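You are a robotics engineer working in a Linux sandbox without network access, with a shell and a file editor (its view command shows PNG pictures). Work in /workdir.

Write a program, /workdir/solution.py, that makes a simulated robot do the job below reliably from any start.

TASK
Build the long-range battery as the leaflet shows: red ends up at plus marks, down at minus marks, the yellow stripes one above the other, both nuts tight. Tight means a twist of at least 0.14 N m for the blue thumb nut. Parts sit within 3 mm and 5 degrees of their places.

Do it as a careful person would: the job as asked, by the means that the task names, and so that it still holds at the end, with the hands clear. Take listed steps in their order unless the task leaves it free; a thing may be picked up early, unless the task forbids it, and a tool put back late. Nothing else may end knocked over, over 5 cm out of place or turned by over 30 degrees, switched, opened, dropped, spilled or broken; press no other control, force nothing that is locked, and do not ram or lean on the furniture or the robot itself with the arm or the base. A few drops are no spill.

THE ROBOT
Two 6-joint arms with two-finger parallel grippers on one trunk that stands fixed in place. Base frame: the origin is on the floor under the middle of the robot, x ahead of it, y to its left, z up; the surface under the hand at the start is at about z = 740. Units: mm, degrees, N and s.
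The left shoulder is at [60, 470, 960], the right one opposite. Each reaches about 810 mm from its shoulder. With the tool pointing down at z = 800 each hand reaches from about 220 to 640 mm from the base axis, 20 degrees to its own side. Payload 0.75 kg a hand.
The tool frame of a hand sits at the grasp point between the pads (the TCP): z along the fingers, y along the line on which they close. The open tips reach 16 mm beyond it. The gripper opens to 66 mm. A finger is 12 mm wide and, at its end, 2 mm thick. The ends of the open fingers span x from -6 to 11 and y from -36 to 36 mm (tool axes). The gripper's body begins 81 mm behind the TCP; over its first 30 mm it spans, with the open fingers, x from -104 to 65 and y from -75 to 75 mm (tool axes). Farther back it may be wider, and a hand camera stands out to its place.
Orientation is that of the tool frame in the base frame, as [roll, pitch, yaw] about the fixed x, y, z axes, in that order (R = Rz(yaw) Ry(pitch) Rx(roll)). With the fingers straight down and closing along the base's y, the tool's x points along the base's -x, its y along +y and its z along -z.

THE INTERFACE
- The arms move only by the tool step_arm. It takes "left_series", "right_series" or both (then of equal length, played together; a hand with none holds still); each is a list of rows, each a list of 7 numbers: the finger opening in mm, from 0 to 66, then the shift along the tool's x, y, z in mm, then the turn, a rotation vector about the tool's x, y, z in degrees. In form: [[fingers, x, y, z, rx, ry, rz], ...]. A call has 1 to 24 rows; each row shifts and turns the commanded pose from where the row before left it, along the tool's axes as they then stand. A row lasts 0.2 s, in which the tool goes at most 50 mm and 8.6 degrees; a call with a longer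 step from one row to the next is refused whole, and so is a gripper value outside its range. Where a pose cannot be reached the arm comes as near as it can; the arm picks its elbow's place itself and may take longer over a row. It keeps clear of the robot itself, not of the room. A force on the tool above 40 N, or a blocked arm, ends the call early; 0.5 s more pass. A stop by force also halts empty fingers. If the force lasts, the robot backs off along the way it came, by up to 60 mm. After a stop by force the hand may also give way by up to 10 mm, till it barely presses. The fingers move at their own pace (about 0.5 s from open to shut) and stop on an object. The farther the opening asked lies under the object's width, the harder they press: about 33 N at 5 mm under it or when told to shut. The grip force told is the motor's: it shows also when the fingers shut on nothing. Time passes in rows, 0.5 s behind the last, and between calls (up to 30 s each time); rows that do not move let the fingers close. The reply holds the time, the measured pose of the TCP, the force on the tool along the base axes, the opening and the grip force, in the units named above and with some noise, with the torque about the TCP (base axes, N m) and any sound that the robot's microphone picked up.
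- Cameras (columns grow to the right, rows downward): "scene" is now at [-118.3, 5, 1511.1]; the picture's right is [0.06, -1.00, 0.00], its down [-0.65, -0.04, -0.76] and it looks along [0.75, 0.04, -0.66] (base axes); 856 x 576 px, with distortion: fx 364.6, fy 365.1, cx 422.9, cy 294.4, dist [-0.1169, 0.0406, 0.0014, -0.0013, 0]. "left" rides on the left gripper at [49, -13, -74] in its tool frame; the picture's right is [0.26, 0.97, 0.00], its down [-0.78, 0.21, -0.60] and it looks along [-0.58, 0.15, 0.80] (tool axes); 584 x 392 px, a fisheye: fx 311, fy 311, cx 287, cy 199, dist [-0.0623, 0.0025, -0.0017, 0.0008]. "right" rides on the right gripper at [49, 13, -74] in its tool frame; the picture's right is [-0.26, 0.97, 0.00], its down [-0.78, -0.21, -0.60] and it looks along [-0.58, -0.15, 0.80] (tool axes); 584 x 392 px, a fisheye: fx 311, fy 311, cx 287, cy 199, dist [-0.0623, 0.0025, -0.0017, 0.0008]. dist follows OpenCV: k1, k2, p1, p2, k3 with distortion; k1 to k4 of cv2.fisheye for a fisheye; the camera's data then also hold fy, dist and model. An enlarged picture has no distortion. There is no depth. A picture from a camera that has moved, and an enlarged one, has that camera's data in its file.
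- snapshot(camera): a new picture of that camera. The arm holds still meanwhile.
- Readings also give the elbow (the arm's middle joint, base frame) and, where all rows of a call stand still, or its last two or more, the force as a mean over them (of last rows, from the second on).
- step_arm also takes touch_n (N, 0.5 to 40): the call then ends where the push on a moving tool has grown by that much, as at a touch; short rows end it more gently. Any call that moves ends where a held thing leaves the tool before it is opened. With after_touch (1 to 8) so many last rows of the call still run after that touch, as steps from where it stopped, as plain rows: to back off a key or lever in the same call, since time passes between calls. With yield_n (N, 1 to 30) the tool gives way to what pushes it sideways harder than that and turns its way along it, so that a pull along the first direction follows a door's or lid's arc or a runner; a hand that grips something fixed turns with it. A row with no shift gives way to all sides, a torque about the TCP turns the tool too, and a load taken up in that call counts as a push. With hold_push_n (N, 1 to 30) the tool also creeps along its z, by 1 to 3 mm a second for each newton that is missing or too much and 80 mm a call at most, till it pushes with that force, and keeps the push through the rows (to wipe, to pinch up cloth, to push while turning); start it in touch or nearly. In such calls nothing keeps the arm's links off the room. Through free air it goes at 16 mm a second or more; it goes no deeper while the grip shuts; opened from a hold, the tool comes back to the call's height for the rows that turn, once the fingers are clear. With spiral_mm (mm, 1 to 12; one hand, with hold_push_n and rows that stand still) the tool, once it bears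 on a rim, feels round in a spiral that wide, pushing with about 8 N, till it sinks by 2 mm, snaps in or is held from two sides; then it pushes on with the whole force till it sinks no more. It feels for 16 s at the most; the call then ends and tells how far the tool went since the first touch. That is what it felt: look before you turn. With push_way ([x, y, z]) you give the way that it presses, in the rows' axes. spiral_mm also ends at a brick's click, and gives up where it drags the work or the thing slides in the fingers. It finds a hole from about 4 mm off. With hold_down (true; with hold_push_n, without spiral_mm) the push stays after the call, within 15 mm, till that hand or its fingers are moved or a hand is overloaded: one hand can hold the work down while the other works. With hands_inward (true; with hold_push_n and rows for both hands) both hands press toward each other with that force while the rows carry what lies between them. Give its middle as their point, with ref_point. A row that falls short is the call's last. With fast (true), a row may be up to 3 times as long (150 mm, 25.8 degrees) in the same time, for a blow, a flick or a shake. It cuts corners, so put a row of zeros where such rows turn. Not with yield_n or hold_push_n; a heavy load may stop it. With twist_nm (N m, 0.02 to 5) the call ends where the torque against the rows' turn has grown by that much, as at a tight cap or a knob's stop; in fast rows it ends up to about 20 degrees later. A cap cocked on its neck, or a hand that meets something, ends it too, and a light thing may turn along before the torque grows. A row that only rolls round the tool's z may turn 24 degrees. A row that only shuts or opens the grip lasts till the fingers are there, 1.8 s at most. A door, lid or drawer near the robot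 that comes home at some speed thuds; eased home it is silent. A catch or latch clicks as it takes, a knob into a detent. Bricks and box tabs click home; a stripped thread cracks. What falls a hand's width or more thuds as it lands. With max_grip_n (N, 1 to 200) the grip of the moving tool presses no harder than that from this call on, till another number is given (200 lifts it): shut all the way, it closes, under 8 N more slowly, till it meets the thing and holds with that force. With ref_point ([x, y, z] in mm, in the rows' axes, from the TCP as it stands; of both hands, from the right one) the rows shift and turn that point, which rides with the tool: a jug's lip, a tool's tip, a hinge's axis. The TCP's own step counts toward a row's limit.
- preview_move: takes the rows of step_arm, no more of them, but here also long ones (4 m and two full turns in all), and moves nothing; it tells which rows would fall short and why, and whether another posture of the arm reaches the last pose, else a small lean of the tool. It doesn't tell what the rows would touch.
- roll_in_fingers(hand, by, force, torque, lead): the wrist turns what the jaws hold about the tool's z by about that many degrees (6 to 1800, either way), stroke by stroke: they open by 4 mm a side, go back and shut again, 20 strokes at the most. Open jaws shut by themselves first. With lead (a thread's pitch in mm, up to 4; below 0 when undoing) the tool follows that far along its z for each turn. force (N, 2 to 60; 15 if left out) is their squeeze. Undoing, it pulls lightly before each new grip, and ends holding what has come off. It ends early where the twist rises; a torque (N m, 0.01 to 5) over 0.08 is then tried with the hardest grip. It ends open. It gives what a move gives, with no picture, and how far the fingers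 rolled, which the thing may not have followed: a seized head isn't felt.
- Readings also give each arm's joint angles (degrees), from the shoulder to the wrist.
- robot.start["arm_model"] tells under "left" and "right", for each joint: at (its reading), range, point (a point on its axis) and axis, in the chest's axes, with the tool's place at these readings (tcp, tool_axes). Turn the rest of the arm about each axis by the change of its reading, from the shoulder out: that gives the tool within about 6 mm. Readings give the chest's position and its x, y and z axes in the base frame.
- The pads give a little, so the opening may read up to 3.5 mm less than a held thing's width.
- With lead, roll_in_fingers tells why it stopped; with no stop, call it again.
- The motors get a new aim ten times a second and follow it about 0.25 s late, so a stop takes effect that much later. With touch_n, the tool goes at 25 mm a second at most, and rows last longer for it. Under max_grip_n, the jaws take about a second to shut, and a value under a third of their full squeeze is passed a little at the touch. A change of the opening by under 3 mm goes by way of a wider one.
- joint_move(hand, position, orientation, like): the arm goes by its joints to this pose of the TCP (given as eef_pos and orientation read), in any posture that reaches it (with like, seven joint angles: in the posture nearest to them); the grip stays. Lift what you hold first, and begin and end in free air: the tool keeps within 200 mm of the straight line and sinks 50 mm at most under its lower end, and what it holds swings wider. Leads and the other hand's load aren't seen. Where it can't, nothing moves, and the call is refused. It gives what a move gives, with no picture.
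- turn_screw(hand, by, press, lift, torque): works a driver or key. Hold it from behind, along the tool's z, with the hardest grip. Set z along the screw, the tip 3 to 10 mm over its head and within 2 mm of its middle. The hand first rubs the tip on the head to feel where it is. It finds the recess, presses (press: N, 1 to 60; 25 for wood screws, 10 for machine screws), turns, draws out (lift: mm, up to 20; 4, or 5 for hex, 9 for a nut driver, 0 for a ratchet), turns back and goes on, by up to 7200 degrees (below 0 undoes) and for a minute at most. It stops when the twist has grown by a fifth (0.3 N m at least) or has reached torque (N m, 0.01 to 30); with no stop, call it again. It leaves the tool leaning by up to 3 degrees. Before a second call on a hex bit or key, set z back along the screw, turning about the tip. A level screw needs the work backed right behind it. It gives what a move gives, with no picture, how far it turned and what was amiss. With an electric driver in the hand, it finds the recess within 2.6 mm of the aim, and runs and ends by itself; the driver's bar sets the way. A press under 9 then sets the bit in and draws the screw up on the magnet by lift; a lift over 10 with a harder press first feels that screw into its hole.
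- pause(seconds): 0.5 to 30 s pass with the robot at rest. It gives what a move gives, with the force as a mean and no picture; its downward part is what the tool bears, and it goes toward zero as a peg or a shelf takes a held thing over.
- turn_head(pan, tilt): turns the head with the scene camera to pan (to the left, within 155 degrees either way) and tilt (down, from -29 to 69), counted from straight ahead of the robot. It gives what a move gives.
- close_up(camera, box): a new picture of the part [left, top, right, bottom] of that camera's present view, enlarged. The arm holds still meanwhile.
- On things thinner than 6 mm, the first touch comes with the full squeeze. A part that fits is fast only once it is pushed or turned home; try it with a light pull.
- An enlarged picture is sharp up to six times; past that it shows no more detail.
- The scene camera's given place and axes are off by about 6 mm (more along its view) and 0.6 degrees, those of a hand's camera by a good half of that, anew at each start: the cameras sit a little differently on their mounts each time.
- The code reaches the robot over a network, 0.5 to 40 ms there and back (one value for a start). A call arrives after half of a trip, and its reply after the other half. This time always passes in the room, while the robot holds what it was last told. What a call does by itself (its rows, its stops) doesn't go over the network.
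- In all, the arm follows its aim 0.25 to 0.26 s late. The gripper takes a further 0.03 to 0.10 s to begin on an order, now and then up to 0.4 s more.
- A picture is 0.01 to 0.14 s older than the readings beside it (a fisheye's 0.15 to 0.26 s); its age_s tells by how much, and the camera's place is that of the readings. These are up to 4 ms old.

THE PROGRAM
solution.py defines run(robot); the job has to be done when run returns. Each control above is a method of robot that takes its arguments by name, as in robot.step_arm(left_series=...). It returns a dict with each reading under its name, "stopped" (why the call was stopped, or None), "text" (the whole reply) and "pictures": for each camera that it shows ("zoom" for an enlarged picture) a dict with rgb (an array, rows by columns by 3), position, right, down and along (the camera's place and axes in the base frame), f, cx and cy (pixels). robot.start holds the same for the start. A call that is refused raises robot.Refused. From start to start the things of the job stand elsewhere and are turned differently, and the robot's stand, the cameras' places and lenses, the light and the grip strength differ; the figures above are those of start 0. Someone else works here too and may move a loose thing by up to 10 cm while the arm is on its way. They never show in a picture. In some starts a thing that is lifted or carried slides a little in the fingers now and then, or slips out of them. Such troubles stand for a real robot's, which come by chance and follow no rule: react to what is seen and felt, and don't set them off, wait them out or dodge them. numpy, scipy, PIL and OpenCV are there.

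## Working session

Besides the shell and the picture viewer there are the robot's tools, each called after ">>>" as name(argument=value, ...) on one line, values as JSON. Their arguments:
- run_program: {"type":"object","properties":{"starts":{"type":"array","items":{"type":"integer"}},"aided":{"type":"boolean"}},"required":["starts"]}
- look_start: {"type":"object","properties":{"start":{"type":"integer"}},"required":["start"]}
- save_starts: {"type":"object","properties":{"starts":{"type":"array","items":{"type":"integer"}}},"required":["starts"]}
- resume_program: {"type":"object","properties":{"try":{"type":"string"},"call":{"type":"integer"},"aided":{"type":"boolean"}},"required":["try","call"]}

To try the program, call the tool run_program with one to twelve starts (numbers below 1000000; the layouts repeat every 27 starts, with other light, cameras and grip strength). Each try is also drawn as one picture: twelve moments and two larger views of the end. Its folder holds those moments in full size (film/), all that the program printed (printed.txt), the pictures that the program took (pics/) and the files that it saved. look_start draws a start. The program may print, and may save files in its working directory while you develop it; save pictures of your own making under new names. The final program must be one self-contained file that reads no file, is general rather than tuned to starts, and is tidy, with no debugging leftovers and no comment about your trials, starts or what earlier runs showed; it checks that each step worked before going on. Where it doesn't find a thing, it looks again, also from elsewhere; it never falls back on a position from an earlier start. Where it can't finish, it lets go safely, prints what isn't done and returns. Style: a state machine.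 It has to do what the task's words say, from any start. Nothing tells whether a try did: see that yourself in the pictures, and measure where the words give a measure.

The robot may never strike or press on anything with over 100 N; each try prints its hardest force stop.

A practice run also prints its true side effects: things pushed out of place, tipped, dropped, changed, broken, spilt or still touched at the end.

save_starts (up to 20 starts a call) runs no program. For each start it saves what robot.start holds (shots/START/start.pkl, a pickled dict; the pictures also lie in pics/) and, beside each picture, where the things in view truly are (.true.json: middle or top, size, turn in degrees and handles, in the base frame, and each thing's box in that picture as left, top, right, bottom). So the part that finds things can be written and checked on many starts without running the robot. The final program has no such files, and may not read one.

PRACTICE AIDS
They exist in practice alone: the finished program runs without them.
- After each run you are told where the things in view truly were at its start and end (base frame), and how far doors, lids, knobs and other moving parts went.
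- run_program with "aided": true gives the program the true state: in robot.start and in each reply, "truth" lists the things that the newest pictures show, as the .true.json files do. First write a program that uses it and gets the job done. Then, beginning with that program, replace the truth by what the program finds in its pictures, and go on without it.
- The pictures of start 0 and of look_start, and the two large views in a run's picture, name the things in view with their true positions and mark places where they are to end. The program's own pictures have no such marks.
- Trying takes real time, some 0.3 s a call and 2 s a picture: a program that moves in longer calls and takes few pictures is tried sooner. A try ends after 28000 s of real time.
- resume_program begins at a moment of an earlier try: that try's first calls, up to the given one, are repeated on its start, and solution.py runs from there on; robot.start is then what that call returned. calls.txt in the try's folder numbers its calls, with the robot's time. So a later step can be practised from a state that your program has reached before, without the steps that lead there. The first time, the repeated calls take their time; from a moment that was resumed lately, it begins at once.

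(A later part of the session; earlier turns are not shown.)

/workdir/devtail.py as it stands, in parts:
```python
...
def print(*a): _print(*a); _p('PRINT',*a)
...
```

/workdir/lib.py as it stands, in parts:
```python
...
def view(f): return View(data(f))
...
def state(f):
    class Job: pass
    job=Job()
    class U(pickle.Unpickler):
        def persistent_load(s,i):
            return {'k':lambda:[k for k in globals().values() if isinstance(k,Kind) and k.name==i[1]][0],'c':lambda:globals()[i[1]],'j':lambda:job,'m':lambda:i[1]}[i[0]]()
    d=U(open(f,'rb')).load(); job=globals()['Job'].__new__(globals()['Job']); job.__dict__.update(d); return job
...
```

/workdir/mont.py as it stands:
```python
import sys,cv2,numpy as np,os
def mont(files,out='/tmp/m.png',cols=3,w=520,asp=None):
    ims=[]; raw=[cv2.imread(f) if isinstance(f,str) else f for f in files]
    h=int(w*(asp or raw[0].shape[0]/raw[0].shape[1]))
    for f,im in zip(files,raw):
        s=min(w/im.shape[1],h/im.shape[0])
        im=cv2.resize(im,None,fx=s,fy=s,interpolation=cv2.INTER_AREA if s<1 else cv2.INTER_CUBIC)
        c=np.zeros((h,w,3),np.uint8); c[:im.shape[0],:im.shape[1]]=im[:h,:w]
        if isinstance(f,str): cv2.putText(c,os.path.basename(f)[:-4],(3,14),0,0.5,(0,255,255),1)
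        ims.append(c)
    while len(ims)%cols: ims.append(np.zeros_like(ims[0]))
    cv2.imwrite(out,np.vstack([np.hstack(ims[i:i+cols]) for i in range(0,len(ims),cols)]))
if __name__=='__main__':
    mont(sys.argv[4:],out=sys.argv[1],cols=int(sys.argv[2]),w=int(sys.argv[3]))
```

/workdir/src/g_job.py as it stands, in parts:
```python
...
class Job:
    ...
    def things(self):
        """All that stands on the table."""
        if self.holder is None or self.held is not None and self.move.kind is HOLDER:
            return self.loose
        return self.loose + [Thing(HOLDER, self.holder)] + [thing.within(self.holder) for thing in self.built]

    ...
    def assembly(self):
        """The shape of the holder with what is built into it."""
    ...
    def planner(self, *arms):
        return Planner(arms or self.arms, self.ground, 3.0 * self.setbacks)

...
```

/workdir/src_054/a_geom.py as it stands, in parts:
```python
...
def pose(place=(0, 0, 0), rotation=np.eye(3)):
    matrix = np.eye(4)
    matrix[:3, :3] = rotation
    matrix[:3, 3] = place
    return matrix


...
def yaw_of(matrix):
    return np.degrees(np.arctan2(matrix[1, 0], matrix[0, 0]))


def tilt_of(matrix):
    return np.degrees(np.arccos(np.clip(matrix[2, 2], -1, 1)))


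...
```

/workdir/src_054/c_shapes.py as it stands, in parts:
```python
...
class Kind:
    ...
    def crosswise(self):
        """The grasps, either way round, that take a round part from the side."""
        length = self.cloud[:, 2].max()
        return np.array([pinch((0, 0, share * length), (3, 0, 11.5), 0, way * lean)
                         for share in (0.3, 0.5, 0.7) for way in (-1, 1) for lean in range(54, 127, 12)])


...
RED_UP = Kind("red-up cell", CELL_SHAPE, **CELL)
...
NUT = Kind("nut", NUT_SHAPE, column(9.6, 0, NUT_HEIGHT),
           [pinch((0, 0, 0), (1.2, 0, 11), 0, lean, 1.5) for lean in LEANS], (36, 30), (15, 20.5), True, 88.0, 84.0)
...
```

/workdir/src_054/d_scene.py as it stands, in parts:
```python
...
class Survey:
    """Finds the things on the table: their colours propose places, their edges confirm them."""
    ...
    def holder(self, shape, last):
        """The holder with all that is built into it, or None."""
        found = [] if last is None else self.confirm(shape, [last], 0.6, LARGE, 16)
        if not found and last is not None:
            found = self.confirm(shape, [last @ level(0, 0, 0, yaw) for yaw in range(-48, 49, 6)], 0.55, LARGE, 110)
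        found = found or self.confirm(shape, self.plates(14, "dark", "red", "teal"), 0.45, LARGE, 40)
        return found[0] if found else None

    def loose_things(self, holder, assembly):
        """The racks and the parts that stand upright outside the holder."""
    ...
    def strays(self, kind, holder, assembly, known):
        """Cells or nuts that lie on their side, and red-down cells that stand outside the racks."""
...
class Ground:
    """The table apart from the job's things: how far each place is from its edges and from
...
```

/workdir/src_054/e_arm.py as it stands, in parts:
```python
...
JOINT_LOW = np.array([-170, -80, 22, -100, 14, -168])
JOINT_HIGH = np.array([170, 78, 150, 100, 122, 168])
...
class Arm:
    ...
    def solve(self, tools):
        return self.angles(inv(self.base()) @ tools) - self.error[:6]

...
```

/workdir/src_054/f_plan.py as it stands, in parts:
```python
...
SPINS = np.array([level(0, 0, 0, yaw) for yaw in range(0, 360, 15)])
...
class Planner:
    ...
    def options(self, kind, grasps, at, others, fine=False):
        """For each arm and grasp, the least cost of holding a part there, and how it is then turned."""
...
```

```bash
cd /workdir && sed -n 331,650p src/g_job.py
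```

```text
            redness = redness + view.colours(marks[None])[0] @ TONES[RED]
        if not self.built:
            self.order = building_order([SOCKETS[index] for index in np.argsort(redness)[3:]])
        arm.calibrated_at = self.holder
        self.park(arm)
        return self.choose

    # ------------------------------------------------------------ states: carrying

    def fetch(self):
        arm, move, kind = self.arm, self.move, self.move.kind
        arm.opening = kind.openings[0]
        self.go_over(arm, move.source @ move.grasp, 100)
        self.missed.append(move.source)
        self.loose = [thing for thing in self.loose if thing.kind is not kind or gap(thing.pose, move.source) > 5]
        if kind is HOLDER:
            self.frame = move.source
            source = self.sight_holder(30).found
        else:
            source = self.sight(kind, move.source, 30)
        arm.move(raised(source @ move.grasp, 35), step=15)
        source = self.sight_holder(10).found if kind is HOLDER else self.sight(kind, source, 12)
        arm.move(source @ move.grasp, step=6)
        if norm((arm.tool - source @ move.grasp)[:3, 3]) > 5:
            raise Trouble(f"the fingers did not get round the {kind.name}")
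        if not kind.widths[0] < arm.grip(0) < kind.widths[1]:
            raise Trouble(f"the fingers did not close on the {kind.name}")
        self.held = inv(arm.tool) @ source
        self.missed.pop()
        arm.lift(28, step=7, free=False)
        return self.carry

    def carry(self):
        move = self.move
        tool = move.target @ inv(self.held)
        if move.kind is LID and move.place is not None:
            tool = pose(-50 * tool[:3, 0] * (1, 1, 0)) @ tool
        self.go_over(self.arm, tool, 30)
        self.sight_load()
        return self.set_down if move.place is None else self.insert

    def set_down(self):
        arm, tool = self.arm, self.move.target @ inv(self.held)
        arm.move(raised(tool, 15), step=15)
        arm.move(raised(tool, -3), step=4, free=False)
        if (arm.tool @ self.held)[2, 3] > self.move.target[2, 3] + 12:
            raise Trouble(f"something lies under the {self.move.kind.name}")
        self.let_go()
        if self.move.kind is HOLDER:
            self.holder = self.move.target
        else:
            self.loose.append(Thing(self.move.kind, self.move.target))
        return self.survey

    def let_go(self):
        self.arm.lift(0.5, free=False)
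        self.held = None
        self.arm.grip(self.move.kind.openings[1])
        self.arm.lift(40, step=10)

    def insert(self):
        arm, kind, place = self.arm, self.move.kind, self.move.place
        local = inv(self.holder) @ self.move.target

        def tool(z):
            return self.frame @ raised(local, z - local[2, 3]) @ inv(self.held)

        def height():
            return (inv(self.frame) @ arm.tool @ self.held)[2, 3]

        self.frame = self.holder
        self.sight_holder(25)
        self.over_place = True
        if kind.rim < CELL_TOP:
            arm.move(tool(CELL_TOP + 10), step=15)
            self.sight_holder(8)
        arm.move(tool(kind.rim + 18), step=8)
        for _ in range(4):
            arm.follow([arm.solve(tool(kind.rim)) - (0, lead, 0, 0, 0, 0) for lead in (1.0, 0.7)])
            for _ in range(3):
                self.sight_holder(0, 0.0 if kind is LID else 0.4)
                if arm.aim(self.held[:3, 3], apply(self.frame, (*place[:2, 3], kind.rim))) < 1:
                    break
            if arm.dip(self.held[:3, 3], apply(self.frame, (*place[:2, 3], kind.rim - 6))[2]) < 4:
                break
            arm.lift(10, free=False)
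            self.sight_load()
        else:
            raise Trouble(f"the {kind.name} does not go in")
        if kind is not NUT:
            arm.move(tool(kind.seat - 4), step=4, free=False)
        if abs(height() - kind.seat) > 3:
            raise Trouble(f"the {kind.name} rests {height() - kind.seat:.0f} mm off its seat")
        if kind is NUT:
            return self.start_nut
        self.let_go()
        return self.review

    def review(self):
        """Makes sure that a part which has left the fingers is in its place."""
        part, self.over_place = Thing(self.move.kind, self.move.place), False
        self.built.append(part)
        if self.sight_holder(6, 0.0).quality(f"part {len(self.built) - 1}") < 0.45:
            self.built.pop()
            self.setbacks += 1
            print(f"the {part.kind.name} is not in its place")
            return self.choose if self.find_on_top(part.kind) else self.survey
        self.note_built(part)
        return self.survey

    def note_built(self, part):
        print(f"{part.kind.name} built in")
        self.setbacks = 0
        if part.kind is NUT:
            self.screwing = [(self.run_down, part)]
            for other in self.turned:
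                self.screwing += [(self.tighten, nut) for nut in (part, other)]
            self.turned[part] = 0.0

    # ------------------------------------------------------------ states: the nuts

    def start_nut(self):
        nut = Thing(NUT, self.move.place)
        self.held, self.over_place, self.trim = None, False, np.zeros(6)
        self.built.append(nut)
        self.note_built(nut)
        self.turned[nut] = STROKE_END - self.arm.joints[5]
        self.arm.spin(STROKE_END, 14)
        return self.run_down

    def turned_along(self, since):
        """How far the battery has turned the way of tightening."""
        return yaw_of(inv(self.frame) @ since)

    def lay_stroke(self):
        """Sets where the next stroke begins.  A firm grip lies off the wrist's axis, so that its stroke
        shifts the battery: at the first of FIRM_ANGLES along with the nut's turn, at the second back."""
        state, nut = self.screwing[0]
        self.stroke = -STROKE_END
        if state == self.tighten:
            place = self.frame @ nut.pose
            x, y = (self.frame - place)[:2, 3]
            starts = np.arange(-STROKE_END, STROKE_END - FIRM_STROKE, 2)
            angles = self.arm.heading(place) + 180 - starts - FIRM_STROKE / 2 - np.degrees(np.arctan2(y, x))
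            dislike = (90, 0) if self.turned_along(self.stood) > 10 else (0, 30)
            self.stroke = starts[(np.abs(wrap(angles[:, None] - FIRM_ANGLES)) + dislike).min(1).argmin()]

    def over_nut(self):
        """The point of the pads that takes the nut, and the tool's pose at the start of a stroke."""
        state, nut = self.screwing[0]
        pad = FIRM_GRIP if state == self.tighten else SPIN_GRIP
        point = apply(self.frame, (*nut.pose[:2, 3], NUT_GRIP_HEIGHT))
        rotation = swing(UP, self.frame[:3, 2]) @ downward(self.arm.heading(pose(point)) - self.stroke)
        return pad, pose(point - rotation @ pad, rotation)

    def nut_miss(self):
        """From the point of the pads that takes the nut to the nut."""
        pad, tool = self.over_nut()
        return apply(tool, pad) - apply(self.arm.tool, pad)

    def steady(self):
        """Where there is room, puts one hand in the way of the battery, lest it turn along with the nut."""
        self.park_both()
        state, nut = self.screwing[0]
        move = self.planner().steadying(self.loose, self.holder, nut.pose)
        if state != self.tighten or move.cost > STRAINED or self.setbacks > 1:
            self.arm = self.nearest_arm(self.holder @ nut.pose)
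            return self.reach_nut
        helper, turner = sorted(self.arms, key=lambda arm: arm is not move.arm)
        self.arm = turner if turner.calibrated_at is None else helper
        if self.arm.calibrated_at is None:
            return self.calibrate
        self.frame, helper.opening = self.holder, CHOCK_OPENING
        self.go_over(helper, self.frame @ move.grasp @ DRAWN_BACK, 60)
        self.sight_holder(25)
        helper.move(self.frame @ move.grasp @ DRAWN_BACK, step=15)
        self.sight_holder(8, 0.0)
        helper.move(self.frame @ move.grasp, step=6)
        self.helper, self.arm = helper, turner
        return self.reach_nut

    def reach_nut(self):
        arm = self.arm
        if arm.calibrated_at is None:
            return self.calibrate
        self.frame = self.stood = self.holder
        self.trim, arm.opening = np.zeros(6), 34
        self.lay_stroke()
        if arm.solve(self.over_nut()[1])[2] < JOINT_LOW[2]:
            raise Trouble("the nut is out of reach")
        self.go_over(arm, self.over_nut()[1], 35)
        arm.feel_friction()
        self.sight_holder(25)
        arm.move(self.over_nut()[1], step=7)
        return self.screwing[0][0]

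    def follow_holder(self):
        """Sees where the holder is, which may have turned along with the nut."""
        axis = self.screwing[0][1].pose
        guesses = [self.frame @ axis @ level(0, 0, 0, -yaw) @ inv(axis) for yaw in (7, 14, 21, 28)]
        if self.sight_holder(4, 0.0, guesses).quality() < 0.6:
            self.sight_holder(25, 0.4, guesses)
        self.holder = level(*self.frame[:2, 3], TABLE, yaw_of(self.frame))

    def release_nut(self):
        if self.arm.opening < 34:
            self.arm.grip(34)

    def regrip(self):
        """Centres the fingers on the nut by the camera and takes it for a new stroke."""
        arm = self.arm
        self.release_nut()
        self.lay_stroke()
        for attempt in range(7):
            joints = np.r_[arm.solve(self.over_nut()[1])[:5], arm.command[5]]
            arm.play([arm.balance(joints) * (1, 1, 1, 1, 1, 0) + self.trim + (0, 0, 0, 0, 0, joints[5])])
            if attempt:
                arm.spin(self.stroke + 40)      # the shaking lets the other joints settle
            arm.spin(self.stroke)
            self.follow_holder()
            miss = self.nut_miss()
            if norm(miss[:2]) < 1.8 + 0.15 * attempt and -2.5 < miss[2] < 3.5:
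                break
            self.trim[:3] += 0.6 * np.linalg.solve(arm.jacobian(arm.joints, SPIN_GRIP)[:, :3], miss)
        else:
            raise Trouble("the fingers do not settle round the nut")
        if not NUT.widths[0] < arm.grip(0) < NUT.widths[1]:
            raise Trouble("the fingers did not close on the nut")

    def leave_nut(self):
        self.screwing, self.setbacks, self.slipped = self.screwing[1:], 0, 0.0
        self.release_nut()
        self.arm.lift(35, step=10)
        return self.survey

    def run_down(self):
        nut = self.screwing[0][1]
        while (rest := RUN_DOWN_TURN - self.turned[nut]) > 40:
            self.regrip()
            free = self.arm.spin(min(rest - STROKE_END, STROKE_END), 14, twist_nm=SNUG_TWIST)
            self.turned[nut] += self.arm.joints[5] + STROKE_END
            if not free and self.turned[nut] > RUN_DOWN_TURN - 500:
                break
        print(f"nut run down by {self.turned[nut]:.0f} degrees")
        return self.leave_nut()

    def tighten(self):
        """Turns a nut in steps till its twist reads high, till it drags the battery round, or till
        the fingers have long slipped on it.  A weak grip bites better in long, brisk steps."""
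        arm, twists, surplus, tight = self.arm, [], 0.0, False
        while not tight:
            if len(twists) > 100:
                raise Trouble("the nut does not get tight")
            self.regrip()
            start, step = self.frame, np.interp(arm.read("finger_force"), (26, 32), (46, 16))
            while not tight and arm.command[5] + step < self.stroke + FIRM_STROKE:
                twists.append(arm.twist(step))
                if arm.read("grip_width") < NUT.widths[0]:
                    raise Trouble("the nut has left the fingers")
                surplus = max(surplus + twists[-1] - TIGHT_TWIST, 0)
                if (lately := np.mean(twists[-3:])) > SEATED_TWIST:
                    self.slipped += step * ramp(lately, SEATED_TWIST, ASKED_TWIST)
                    self.follow_holder()
                dragged = self.turned_along(start) > DRAGGED and twists[-1] > SNUG_TWIST
                dragged = dragged or self.turned_along(self.stood) > 3 * DRAGGED
                tight = surplus > PROOF or dragged or self.slipped > SLIPPING_TURN
                if norm(self.nut_miss()[:2]) > 3:
                    break
        print(f"nut tightened with up to {max(twists):.2f} N m")
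        return self.leave_nut()

    # ------------------------------------------------------------ states: the end

    def inspect(self):
        self.stand_off()
        match = self.sight_holder(25)
        self.park(self.arm)
        amiss = [thing.kind.name for index, thing in enumerate(self.built)
                 if thing.kind in (LID, NUT) and match.quality(f"part {index}") < 0.5]
        print(f"not seen in its seat: {', '.join(amiss)}" if amiss else "the battery is built")
        return None

    def recover(self):
        """Frees the hand, or keeps what it still holds, and takes it up."""
        arm, move, width = self.arm, self.move, self.arm.read("grip_width")
        if self.held is not None and not move.kind.widths[0] < width < move.kind.widths[1]:
            self.held = None
        if self.held is None and arm.opening < 5:
            arm.grip(np.clip(width + 12, 26, 66))
        arm.lift(np.clip(920 - arm.tool[2, 3], 1, 60), step=10, free=False)
        if self.held is None and self.over_place:
            return self.review
        self.over_place = False
        if self.held is not None and move.kind is HOLDER:
            move.source, move.target = move.target, move.source
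            return self.carry
        return self.survey if self.lens else self.prepare

    def give_up(self):
        """Tells what is left to do, stands a load on the table and takes the hands away."""
        left = [f"building a {kind.name} in" for kind, places in self.steps() for _ in places]
        print("not done:", ", ".join(left + ["tightening the nuts"] * bool(left or self.screwing)) or "the last look")
        self.recover()
        if self.held is not None:
            if self.move.kind is not HOLDER:
                load = Thing(self.move.kind, self.arm.tool @ self.held)
                self.move = self.planner(self.arm).onward(self.things(), load, self.held, [], self.holder)
            self.carry()
            try:
                self.set_down()
            except Trouble:     # the load rests on something already
                self.let_go()
        self.park_both()
        return None


def run(robot):
    Job(robot).run()
```

```bash
cd /workdir && cat src/d_scene.py lib.py t22.py; cat runs/054_start43/printed.txt | tail -40
```

```text
# ---------------------------------------------------------------- the map of the bench

GRID_STEP = 2.0
GRID = np.stack(np.meshgrid(np.arange(170, 800, GRID_STEP), np.arange(-500, 680, GRID_STEP), indexing="ij"), -1)
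SMALL, LARGE = (0.1, 0.1, 0.1, 5, 5, 0.1), (0.1, 0.1, 3, 7, 7, 8)      # how far a first guess may be off


def ramp(value, start, end):
    return np.clip((value - start) / (end - start), 0, 1)


def gap(a, b):
    """Level distance between two poses."""
    return norm(a[:2, 3] - b[:2, 3])


def outside(holder, points):
    return (np.abs(apply(inv(holder), points)[..., :2]) > (63, 40)).any(-1)


def grid_index(points):
    return np.rint((np.asarray(points)[..., :2] - GRID[0, 0]) / GRID_STEP).astype(np.int32)


def value_at(image, points):
    index = grid_index(points).clip(0, np.array(image.shape) - 1)
    return image[index[..., 0], index[..., 1]]


def colour_maps(view):
    """How much each pixel looks like the table, or like one of the parts' colours."""
    def basis(pixels):
        u, v = np.moveaxis(pixels / 400 - 1, -1, 0)
        return np.stack([u ** 0, u, v, u * u, u * v, v * v], -1)

    logs = np.log(view.rgb + 4)
    pixels = view.pixels(apply(inv(view.frame), box(range(270, 670, 8), range(-420, 570, 8), (TABLE,))))
    pixels = pixels[view.inside(pixels)]
    samples = view.colours(pixels[None], logs)[0]
    plain = norm(samples - np.median(samples, 0), axis=1) < 0.4
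    for _ in range(4):
        fit = np.linalg.lstsq(basis(pixels[plain]), samples[plain], rcond=None)[0]
        plain = norm(samples - basis(pixels) @ fit, axis=1) < 0.2
    table = basis(np.stack(np.meshgrid(*map(np.arange, view.size)), -1)) @ fit
    relative = (logs - table.clip(samples[plain].min(0), samples[plain].max(0))).astype(np.float32)
    light, red, blue = relative.mean(2), relative[..., 0] - relative[..., 1], relative[..., 2] - relative[..., 1]
    hue, relief = np.hypot(red, blue), light - cv2.GaussianBlur(light, (0, 0), 3)
    return {"table": ramp(light, -0.6, -0.4) * ramp(hue, 0.22, 0.12) * ramp(relief, -0.1, -0.04),
            "dark": ramp(light, -0.45, -0.7) * ramp(hue, 0.4, 0.25),
            "red": ramp(red, 0.35, 0.7) * ramp(blue, -0.35, -0.2),
            "teal": ramp(red, -0.12, -0.3) * ramp(blue, 0.35, 0.2),
            "blue": ramp(blue, 0.25, 0.45) * ramp(red, -0.2, -0.4),
            "wood": ramp(blue, -0.14, -0.28) * ramp(red, 0.75, 0.55) * ramp(red, 0.02, 0.12)}


def patch(image, outer, inner=None, yaw=0.0):
    """Mean of a map over a disc (radius) or a rectangle (half sides), less an inner one."""
    reach = int(norm(np.atleast_1d(outer)) / GRID_STEP) + 1
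    steps = np.arange(-reach, reach + 1) * GRID_STEP
    points = np.stack(np.meshgrid(steps, steps, indexing="ij"), -1) @ turn((0, 0, yaw))[:2, :2]

    def within(size):
        return norm(points, axis=2) <= size if np.isscalar(size) else (np.abs(points) <= size).all(2)

    kernel = (within(outer) & ~(within(inner) if inner else np.False_)).astype(np.float32)
    return cv2.filter2D(image, -1, kernel / kernel.sum())


def peaks(scores, least, apart, count):
    """Places and yaws of the best scores; `scores` holds a map for each yaw."""
    stack, found = np.array(list(scores.values())), []
    best, yaws = stack.max(0), np.array(list(scores))[stack.argmax(0)]
    while len(found) < count and best.max() > least:
        at = np.unravel_index(best.argmax(), best.shape)
        found.append(level(*GRID[at], TABLE, yaws[at]))
        best[norm(GRID - GRID[at], axis=2) < apart] = 0
    return found


class Survey:
    """Finds the things on the table: their colours propose places, their edges confirm them."""

    def __init__(self, views):
        self.views, self.maps = views, [colour_maps(view) for view in views]

    def layer(self, z, *colours):
        """These colours as they appear on the level plane z above the table."""
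        total, weight = np.zeros(GRID.shape[:2], np.float32), np.full(GRID.shape[:2], 1e-3, np.float32)
        points = np.dstack([GRID, np.full(GRID.shape[:2], TABLE + z)])
        for view, maps in zip(self.views, self.maps):
            pixels = view.pixels(apply(inv(view.frame), points))
            seen = view.inside(pixels)
            total += seen * view.colours(pixels, np.minimum(sum(maps[name] for name in colours), 1))
            weight += seen
        return total / weight

    def facing(self, place):
        """The view that shows a place most nearly in its middle."""
        return min(self.views, key=lambda view: np.abs(
            view.pixels(apply(inv(view.frame), place[:3, 3])) / view.size - 0.5).max())

    def fit(self, shape, guess, spread=SMALL, search=0, blockers=()):
        """The match of a shape near a guess; `found` is its pose, brought along the line of sight
        to the height of the guess."""
        view = self.facing(guess)
        back = inv(view.frame)

        def grounded(seen):
            ray = view.frame[:3, :3] @ seen[:3, 3]
            seen = view.frame @ seen
            return pose(ray * (guess[2, 3] - seen[2, 3]) / ray[2]) @ seen

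        start = grounded(slid(view, shape, back @ guess, search, step=2)[0]) if search else guess
        match = Match(view, shape, back @ start, spread, 9, moved(blockers, back))
        match.found = grounded(match.pose)
        return match

    def confirm(self, shape, guesses, least, *options, **more):
        """The poses, best first, at which the shape fits with at least that quality."""
        matches = [self.fit(shape, guess, *options, **more) for guess in guesses]
        return [match.found for match in sorted(matches, key=Match.merit, reverse=True) if match.quality() >= least]

    def plates(self, z, *colours):
        """Where something of the size of the holder or the lid shows, either way round."""
        inside, dark = self.layer(z, *colours), self.layer(z, "dark")
        scores = {yaw: patch(inside, (57, 34), yaw=yaw) - patch(dark, (80, 57), (68, 45), yaw)
                  for yaw in range(0, 180, 6)}
        return [at @ level(0, 0, 0, yaw) for at in peaks(scores, 0.45, 70, 4) for yaw in (0, 180)]

    def holder(self, shape, last):
        """The holder with all that is built into it, or None."""
        found = [] if last is None else self.confirm(shape, [last], 0.6, LARGE, 16)
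        if not found and last is not None:
            found = self.confirm(shape, [last @ level(0, 0, 0, yaw) for yaw in range(-48, 49, 6)], 0.55, LARGE, 110)
        found = found or self.confirm(shape, self.plates(14, "dark", "red", "teal"), 0.45, LARGE, 40)
        return found[0] if found else None

    def loose_things(self, holder, assembly):
        """The racks and the parts that stand upright outside the holder."""
        wood, blue = self.layer(14, "wood"), self.layer(8, "blue")
        scores = {yaw: patch(wood, (66, 26), yaw=yaw) - patch(wood, (84, 44), (74, 34), yaw)
                  for yaw in range(0, 180, 6)}
        racks = self.confirm(RACK.shape, peaks(scores, 0.35, 50, 2), 0.25, (0.1, 0.1, 3, 5, 5, 0.1))
        lids = [at for at in self.plates(6, "dark", "teal") if gap(at, holder) > 70]
        screens = moved(assembly, holder)
        things = [Thing(RACK, at) for at in racks]
        things += [Thing(LID, at) for at in self.confirm(LID.shape, lids, 0.55, LARGE, blockers=screens)[:1]]
        sleeve = patch(self.layer(30, "teal") + self.layer(50, "teal"), 7) / 2
        for hole in [rack @ level(x, 0, SOCKET_FLOOR) for rack in racks for x in RACK_HOLES]:
            if value_at(sleeve, hole[:3, 3]) > 0.6:
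                found = self.confirm(RED_DOWN.shape, [hole], 0.4, blockers=moved(RACK.shape[:1], raised(hole, -5)))
                things += [Thing(RED_DOWN, at) for at in found]
        sleeve = patch(self.layer(5, "teal") + self.layer(25, "teal"), 7) / 2
        cap = patch(self.layer(68, "red"), 10, 5)
        cells = peaks({0: np.minimum(sleeve, cap) + sleeve * cap}, 0.6, 19, 12)
        nuts = peaks({0: patch(blue, 9) - 2 * patch(blue, 22, 16)}, 0.3, 18, 8)
        for kind, guesses, least in ((RED_UP, cells, 0.45), (NUT, nuts, 0.4)):
            for at in self.confirm(kind.shape, guesses, least, blockers=screens):
                if outside(holder, at[:3, 3]) and all(gap(at, thing.pose) > 15 for thing in things):
                    things.append(Thing(kind, at))
        return things

    def strays(self, kind, holder, assembly, known):
        """Cells or nuts that lie on their side, and red-down cells that stand outside the racks."""
        screens, things = moved(assembly, holder), []
        if kind is NUT:
            scores, yaws = {0: patch(self.layer(10, "blue"), 6)}, range(0, 180, 15)
        else:
            body, yaws = self.layer(14, "teal", "red"), (0, 180)
            scores = {yaw: patch(body, (32, 8), yaw=yaw) - patch(body, (46, 22), (40, 16), yaw)
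                      for yaw in range(0, 180, 4)}
        guesses = [at @ level(0, 0, 0, yaw) for at in peaks(scores, 0.5, 20, 4) for yaw in yaws]
        found = self.confirm(moved(kind.shape, kind.lying()), guesses, 0.55, (0.1, 0.1, 5, 5, 5, 2), blockers=screens)
        found = [at @ kind.lying() for at in found]
        if kind is RED_DOWN:
            sleeve = patch(self.layer(30, "teal") + self.layer(65, "teal"), 7) / 2
            guesses = peaks({0: sleeve * (1 + patch(self.layer(-8, "red"), 5))}, 1.2, 19, 3)
            found += self.confirm(kind.shape, guesses, 0.55, blockers=screens)
        for at in found:
            axis = apply(at, box((0,), (0,), np.linspace(0, kind.cloud[:, 2].max(), 8)))
            apart = [norm(axis[:, :2] - thing.pose[:2, 3], axis=1).min() for thing in known + things]
            if outside(holder, axis).all() and min(apart, default=99) > 15:
                things.append(Thing(kind, at))
        return things


class Ground:
    """The table apart from the job's things: how far each place is from its edges and from
    other objects, and a slope over whatever stands at the back, the leaflet above all."""

    def __init__(self, survey, things, before):
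        clutter = (survey.layer(0, "table") < 0.75).astype(np.uint8)
        self.clutter = clutter = clutter & before.clutter if before else clutter
        for thing in things:
            eye, points = survey.facing(thing.pose).frame[:3, 3], thing.cloud()
            shadow = eye + (points - eye) * (TABLE - eye[2]) / (points[:, 2:] - eye[2])
            outline = cv2.convexHull(grid_index(np.vstack([points, shadow]))[:, ::-1].copy())
            cv2.fillConvexPoly(clutter, outline, 0)
            cv2.polylines(clutter, [outline], True, 0, 9)
        _, labels, sizes, _ = cv2.connectedComponentsWithStats(cv2.dilate(clutter, np.ones((3, 3))))
        large = (sizes[:, 2:4].max(1) * GRID_STEP > 70)[labels] & (labels > 0)
        self.room = GRID_STEP * cv2.distanceTransform((~large).astype(np.uint8), cv2.DIST_L2, 3)
        back = np.maximum.accumulate(large & (GRID[..., 0] > 560), axis=0).astype(np.uint8)
        self.depth = GRID_STEP * cv2.morphologyEx(back, cv2.MORPH_CLOSE, np.ones((1, 41))).cumsum(0)
        behind = ((self.depth > 0) & (self.depth < 90))[::4, ::8]
        self.backdrop = np.c_[GRID[::4, ::8][behind] - (15, 0), TABLE + 3.2 * self.depth[::4, ::8][behind]]

    def bears(self, thing):
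        """False for what is merely drawn on the leaflet."""
        return value_at(self.depth, thing.pose[:3, 3]) < 20
import glob,json,pickle,sys,os
for f in sorted(glob.glob('/workdir/src/[a-y]_*.py')): exec(compile(open(f).read(),f,'exec'))
from mont import mont
np.set_printoptions(precision=2,suppress=True,linewidth=200)
def data(f):
    d=json.load(open(f+'.json')); d['rgb']=cv2.imread(f+'.png')[...,::-1].copy(); return d
def view(f): return View(data(f))
def overlay(ms,k=1):
    ms=ms if isinstance(ms,list) else [ms]
    im=np.ascontiguousarray((255*(ms[0].view.rgb[...,::-1].clip(0,255)/255.)**0.7).astype(np.uint8))
    for m in ms:
      if len(m.good):
        for p,g in zip(m.edges.pixels,m.good): cv2.circle(im,(int(p[0]+.5),int(p[1]+.5)),1,(0,255,0) if g else (0,0,255),-1)
    return im
def calibrate(views,Ts,make,p,free,spans=(4,3,3,3,3),spread=(3,3,3,10,10,10),groups=None,loose=1.0):
    """joint fit of shape parameters and poses; groups: views sharing a pose"""
    p=dict(p); groups=groups or list(range(len(views))); Ts=list(Ts); nf=len(free)
    for span in spans:
        N=nf+6*len(Ts); H=np.zeros((N,N)); b=np.zeros(N); allr=[]
        H[:nf,:nf]+=np.eye(nf)*0.3
        for g in range(len(Ts)): H[nf+6*g:nf+6*g+6,nf+6*g:nf+6*g+6]+=np.diag(1/np.array(spread,float)**2)
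        for vi,(v,g) in enumerate(zip(views,groups)):
            T=Ts[g]; sh=make(p,vi); e=Edges(v,sh,T,spacing=3); o,ex,st=e.profiles(v,span)
            pick=(st/(1+(o/(2*e.slack[:,None]*loose))**2)).argmax(1); ar=np.arange(len(e)); sure=st[ar,pick]; t=np.where(sure>0,ex[ar,pick],0)
            c=e.slack*loose*max(1,span/3); w=sure/(1+(t/c)**2)**2/c**2; allr+=list(np.abs(t[sure>.15]))
            J=np.zeros((len(e),N)); J[:,nf+6*g:nf+6*g+6]=e.jacobian
            from scipy.spatial import cKDTree
            for k,name in enumerate(free):
                sh2=make(dict(p,**{name:p[name]+0.02}),vi)
                for pi,(A,B) in enumerate(zip(sh,sh2)):
                    sel=e.part==pi
                    if not sel.any() or np.allclose(A.points,B.points): continue
                    n=len(A.points); ii,jj=np.triu_indices(n,1); P=e.points[sel]
                    a=A.points[ii]; d=A.points[jj]-a; L2=(d*d).sum(1)+1e-12
                    if n>40:
                        uv=v.pixels(apply(T,A.points)); od=cv2.convexHull(uv.astype(np.float32),returnPoints=False).ravel(); ii,jj=od,np.roll(od,-1); a=A.points[ii]; d=A.points[jj]-a; L2=(d*d).sum(1)+1e-12
                    s=(((P[:,None]-a)*d).sum(2)/L2).clip(0,1); dist=norm(a+d*s[...,None]-P[:,None],axis=2)+1e-7*np.sqrt(L2); m=dist.argmin(1); s=s[np.arange(len(P)),m][:,None]
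                    P2=B.points[ii[m]]*(1-s)+B.points[jj[m]]*s; P1=A.points[ii[m]]*(1-s)+A.points[jj[m]]*s
                    J[sel,k]=((v.pixels(apply(T,P2))-v.pixels(apply(T,P1)))*e.normals[sel]).sum(1)/0.02
            H+=J.T@(J*w[:,None]); b+=J.T@(w*t)
        x=np.linalg.solve(H,b)
        for k,name in enumerate(free): p[name]+=x[k]
        Ts=[T@pose(x[nf+6*g+3:nf+6*g+6],turn(x[nf+6*g:nf+6*g+3])) for g,T in enumerate(Ts)]
    print({k:round(float(v),2) for k,v in p.items()},'median res',round(float(np.median(allr)),3))
    return p,Ts
def state(f):
    class Job: pass
    job=Job()
    class U(pickle.Unpickler):
        def persistent_load(s,i):
            return {'k':lambda:[k for k in globals().values() if isinstance(k,Kind) and k.name==i[1]][0],'c':lambda:globals()[i[1]],'j':lambda:job,'m':lambda:i[1]}[i[0]]()
    d=U(open(f,'rb')).load(); job=globals()['Job'].__new__(globals()['Job']); job.__dict__.update(d); return job
def pics(run,camera=None):
    return [f[:-5] for f in sorted(glob.glob(f'/workdir/runs/{run}/pics/*_zoom.json'),key=lambda f:int(os.path.basename(f).split('_')[0]))]
from lib import *
import time
for f in sorted(glob.glob('runs/030_start[05]/s*_choose.pkl')):
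    j=state(f); j.missed=[]; j.over_place=False
    if j.held is not None or j.screwing: continue
    t=time.time()
    try: r=j.choose()
    except Trouble as e: print(f,'T',e); continue
    m=j.move
    print(f,r.__name__,m and (m.kind.name,m.arm.side,round(m.cost,1),m.place is not None),round(time.time()-t,1))
red-up cell built in
carry: stopped in row 1 (left hand): the held thing left the tool; the commanded pose is now the measured one
red-up cell built in
choose: there is no way to build the red-up cell in
choose: there is no way to build the red-up cell in
choose: there is no way to build the red-up cell in
choose: there is no way to build the red-up cell in
choose: there is no way to build the red-up cell in
choose: there is no way to build the red-up cell in
choose: there is no way to build the red-up cell in
choose: there is no way to build the red-up cell in
choose: there is no way to build the red-up cell in
choose: there is no way to build the red-up cell in
choose: there is no way to build the red-up cell in
choose: there is no way to build the red-up cell in
not done: building a red-up cell in, building a red-down cell in, building a red-down cell in, building a red-down cell in, building a lid in, building a nut in, building a nut in, tightening the nuts
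```

```bash
cd /workdir && ls runs/054_start43/ ; ls runs/054_start43/pics | tail -12; find runs -name 's*_choose.pkl' | sed 's/\/s[0-9]*_choose.pkl//' | sort | uniq -c | tail -8; cat build.py | head -80
```

```text
calls.txt
film
film.png
pics
printed.txt
solution.py
315_zoom.json
315_zoom.png
316_zoom.json
316_zoom.png
319_zoom.json
319_zoom.png
324_zoom.json
324_zoom.png
325_zoom.json
325_zoom.png
329_zoom.json
329_zoom.png
      1 runs/049_start8
      2 runs/050_start13
     20 runs/051_start0
     16 runs/051_start11
     19 runs/051_start21
     15 runs/051_start22
     17 runs/051_start4
     18 runs/051_start8
import glob,sys,os
s=''.join(open(f).read() for f in sorted(glob.glob('/workdir/src/[a-y]_*.py')))
if len(sys.argv)>1:
    t=open('/workdir/devtail.py').read()
    if len(sys.argv)>2 and sys.argv[2]!='-':
        from t19 import log
        d={}
        for p in sys.argv[2].split(','):
            n=int(os.path.basename(p)[1:5]); L=log(p.split('/')[1])
            d[[r['t'] for k,nm,kw,r in L if k<=n and 't' in r][-1]]='/workdir/'+p
        t=t.replace('RESUME = None','RESUME = %r'%d)
    s+=t
    if len(sys.argv)>3: s+=open(sys.argv[3]).read()
open('/workdir/solution.py','w').write(s); compile(s,'solution.py','exec'); print(len(s.splitlines()),'lines')
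```

View /workdir/runs/054_start43/pics/222_zoom.png

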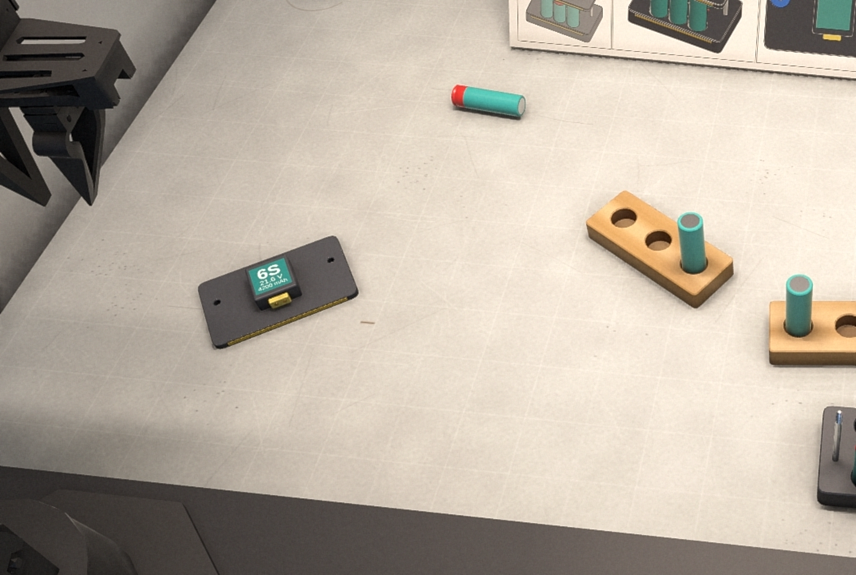

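```bash
cd /workdir && cat > t43.py <<'EOF'
from lib import *
import time
j=state(sorted(glob.glob('runs/051_start0/s*_choose.pkl'))[3])
sv=Survey([view('runs/054_start43/pics/222_zoom'),view('runs/054_start43/pics/223_zoom')])
j.built=[]
h=sv.holder(j.assembly(),None); print(h[:3,3],yaw_of(h))
loose=sv.loose_things(h,j.assembly()); loose+=sv.strays(RED_UP,h,j.assembly(),loose)
for t in loose: print(t.kind.name,t.pose[:3,3],t.pose[:3,2])
j.holder=h; j.loose=loose
j.ground=Ground(sv,[t for t in j.things() if t.kind is not NUT],None)
part=[t for t in loose if t.kind is RED_UP and tilt_of(t.pose)>45][0]
others=[t for t in j.things() if t is not part]
P=j.planner()
print('grasps',P.options(RED_UP,RED_UP.grasps,part.pose,others)[0])
print('cross',P.options(RED_UP,RED_UP.crosswise(),part.pose,others)[0])
arm=j.arms[0]
tools=((part.pose@SPINS)[:,None]@RED_UP.crosswise()).reshape(-1,4,4)
jo=arm.solve(tools); able=((jo > JOINT_LOW) & (jo < JOINT_HIGH)).all(1)
print(able.sum(), jo[able][:20])
print(arm.lengths,arm.shoulder)
pickle.dump((h,[(t.kind.name,t.pose) for t in loose]),open('/tmp/s43.pkl','wb'))
EOF
python3 t43.py
```

```text
[287.44 -51.51 740.  ] 90.56247672948678
rack [479.65 167.91 740.  ] [-0. -0.  1.]
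rack [404.15  -4.84 740.  ] [-0. -0.  1.]
lid [403.34 492.16 740.  ] [0. 0. 1.]
red-down cell [458.03 133.03 745.  ] [-0.  0.  1.]
red-down cell [409.46 -47.61 745.  ] [-0.  0.  1.]
red-down cell [400.86  37.06 745.  ] [-0.  0.  1.]
nut [ 466.37 -200.14  740.  ] [0. 0. 1.]
nut [ 566.84 -220.4   740.  ] [0. 0. 1.]
red-up cell [645.74 334.16 750.5 ] [ 0.13  0.99 -0.  ]
grasps [[2000. 2000. 2000. 2000. 2000. 2000. 2000. 2000. 2000. 2014. 2014.]
 [2000. 2000. 2000. 2000. 2000. 2000. 2000. 2000. 2000. 2014. 2014.]]
cross [[2000. 2014. 2014. 2014. 2014. 2014. 2014. 2000. 2014. 2014. 2014. 2014. 2014. 2014. 2000. 2014. 2014. 2014. 2014. 2014. 2014. 2000. 2014. 2014. 2014. 2014. 2014. 2014. 2000. 2014. 2014. 2014.
  2014. 2014. 2014. 2000. 2014. 2014. 2014. 2014. 2014. 2014.]
 [2000. 2014. 2014. 2014. 2014. 2014. 2014. 2000. 2014. 2014. 2014. 2014. 2014. 2014. 2000. 2014. 2014. 2014. 2014. 2014. 2014. 2000. 2014. 2014. 2014. 2014. 2014. 2014. 2000. 2014. 2014. 2014.
  2014. 2014. 2014. 2000. 2014. 2014. 2014. 2014. 2014. 2014.]]
105 [[ -26.96   69.16   71.55   97.6    52.52  152.08]
 [ -25.36   68.61   72.94   99.61   51.64  150.85]
 [   3.11   65.77   70.19  -83.96   43.47    2.11]
 [  -1.11   60.63   77.72  -91.87   28.54    7.38]
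 [ -17.27   58.11   80.4    94.73   18.77  167.83]
 [   4.72   66.16   69.28  -82.41   44.64    1.56]
 [   0.59   60.86   77.18  -90.02   29.67    6.71]
 [ -15.54   57.84   81.02   97.46   17.67  166.33]
 [   6.3    66.61   68.23  -80.86   45.84    0.95]
 [   2.28   61.14   76.52  -88.15   30.81    5.99]
 [   2.39   67.42   59.6   -59.59   48.84  -30.29]
 [  -1.62   62.15   66.29  -51.2    35.48  -38.81]
 [  -6.35   59.05   69.89  -31.7    24.62  -59.55]
 [ -11.43   58.23   70.52    5.21   21.38  -98.15]
 [ -16.45   59.73   68.19   35.66   28.75 -130.12]
 [ -20.98   63.52   62.85   49.42   41.29 -144.62]
 [ -24.73   69.56   54.25   55.77   55.41 -150.17]
 [   3.9    67.88   58.61  -58.82   50.15  -30.09]
 [  -0.05   62.42   65.71  -50.96   36.64  -37.89]
 [  -4.73   59.13   69.72  -32.86   25.36  -57.15]]
[305.83 299.98 199.74] [ 60.1 469.9 960.2]
```

```bash
cd /workdir && cat runs/054_start44/printed.txt runs/054_start40/printed.txt runs/054_start47/printed.txt; python3 mont.py /tmp/m.png 2 800 runs/054_start44/pics/164_zoom.png runs/054_start44/pics/176_zoom.png runs/052_start36/pics/207_zoom.png runs/054_start44/pics/256_zoom.png runs/054_start40/pics/240_zoom.png runs/054_start47/pics/364_zoom.png
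```

```text
red-up cell built in
calibrate: the holder is not where it was
calibrate: the holder is not where it was
red-up cell built in
fetch: the fingers did not get round the red-up cell
red-up cell built in
red-down cell built in
red-down cell built in
red-down cell built in
fetch: the lid is not where it was
lid built in
nut built in
nut run down by 2049 degrees
nut built in
nut run down by 2049 degrees
tighten: the holder is not where it was
nut tightened with up to 0.25 N m
nut tightened with up to 0.26 N m
the battery is built
red-up cell built in
red-up cell built in
fetch: the fingers did not get round the red-up cell
insert: the red-up cell rests 11 mm off its seat
red-up cell built in
red-down cell built in
red-down cell built in
red-down cell built in
lid built in
nut built in
nut run down by 2049 degrees
nut built in
nut run down by 2049 degrees
nut tightened with up to 0.22 N m
nut tightened with up to 0.27 N m
the battery is built
red-up cell built in
red-up cell built in
red-up cell built in
red-down cell built in
red-down cell built in
fetch: the red-down cell is not where it was
search: no red-down cell is to be seen
red-down cell built in
lid built in
nut built in
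nut run down by 2049 degrees
fetch: the nut is not where it was
nut built in
nut run down by 2049 degrees
nut tightened with up to 0.23 N m
nut tightened with up to 0.23 N m
the battery is built
```

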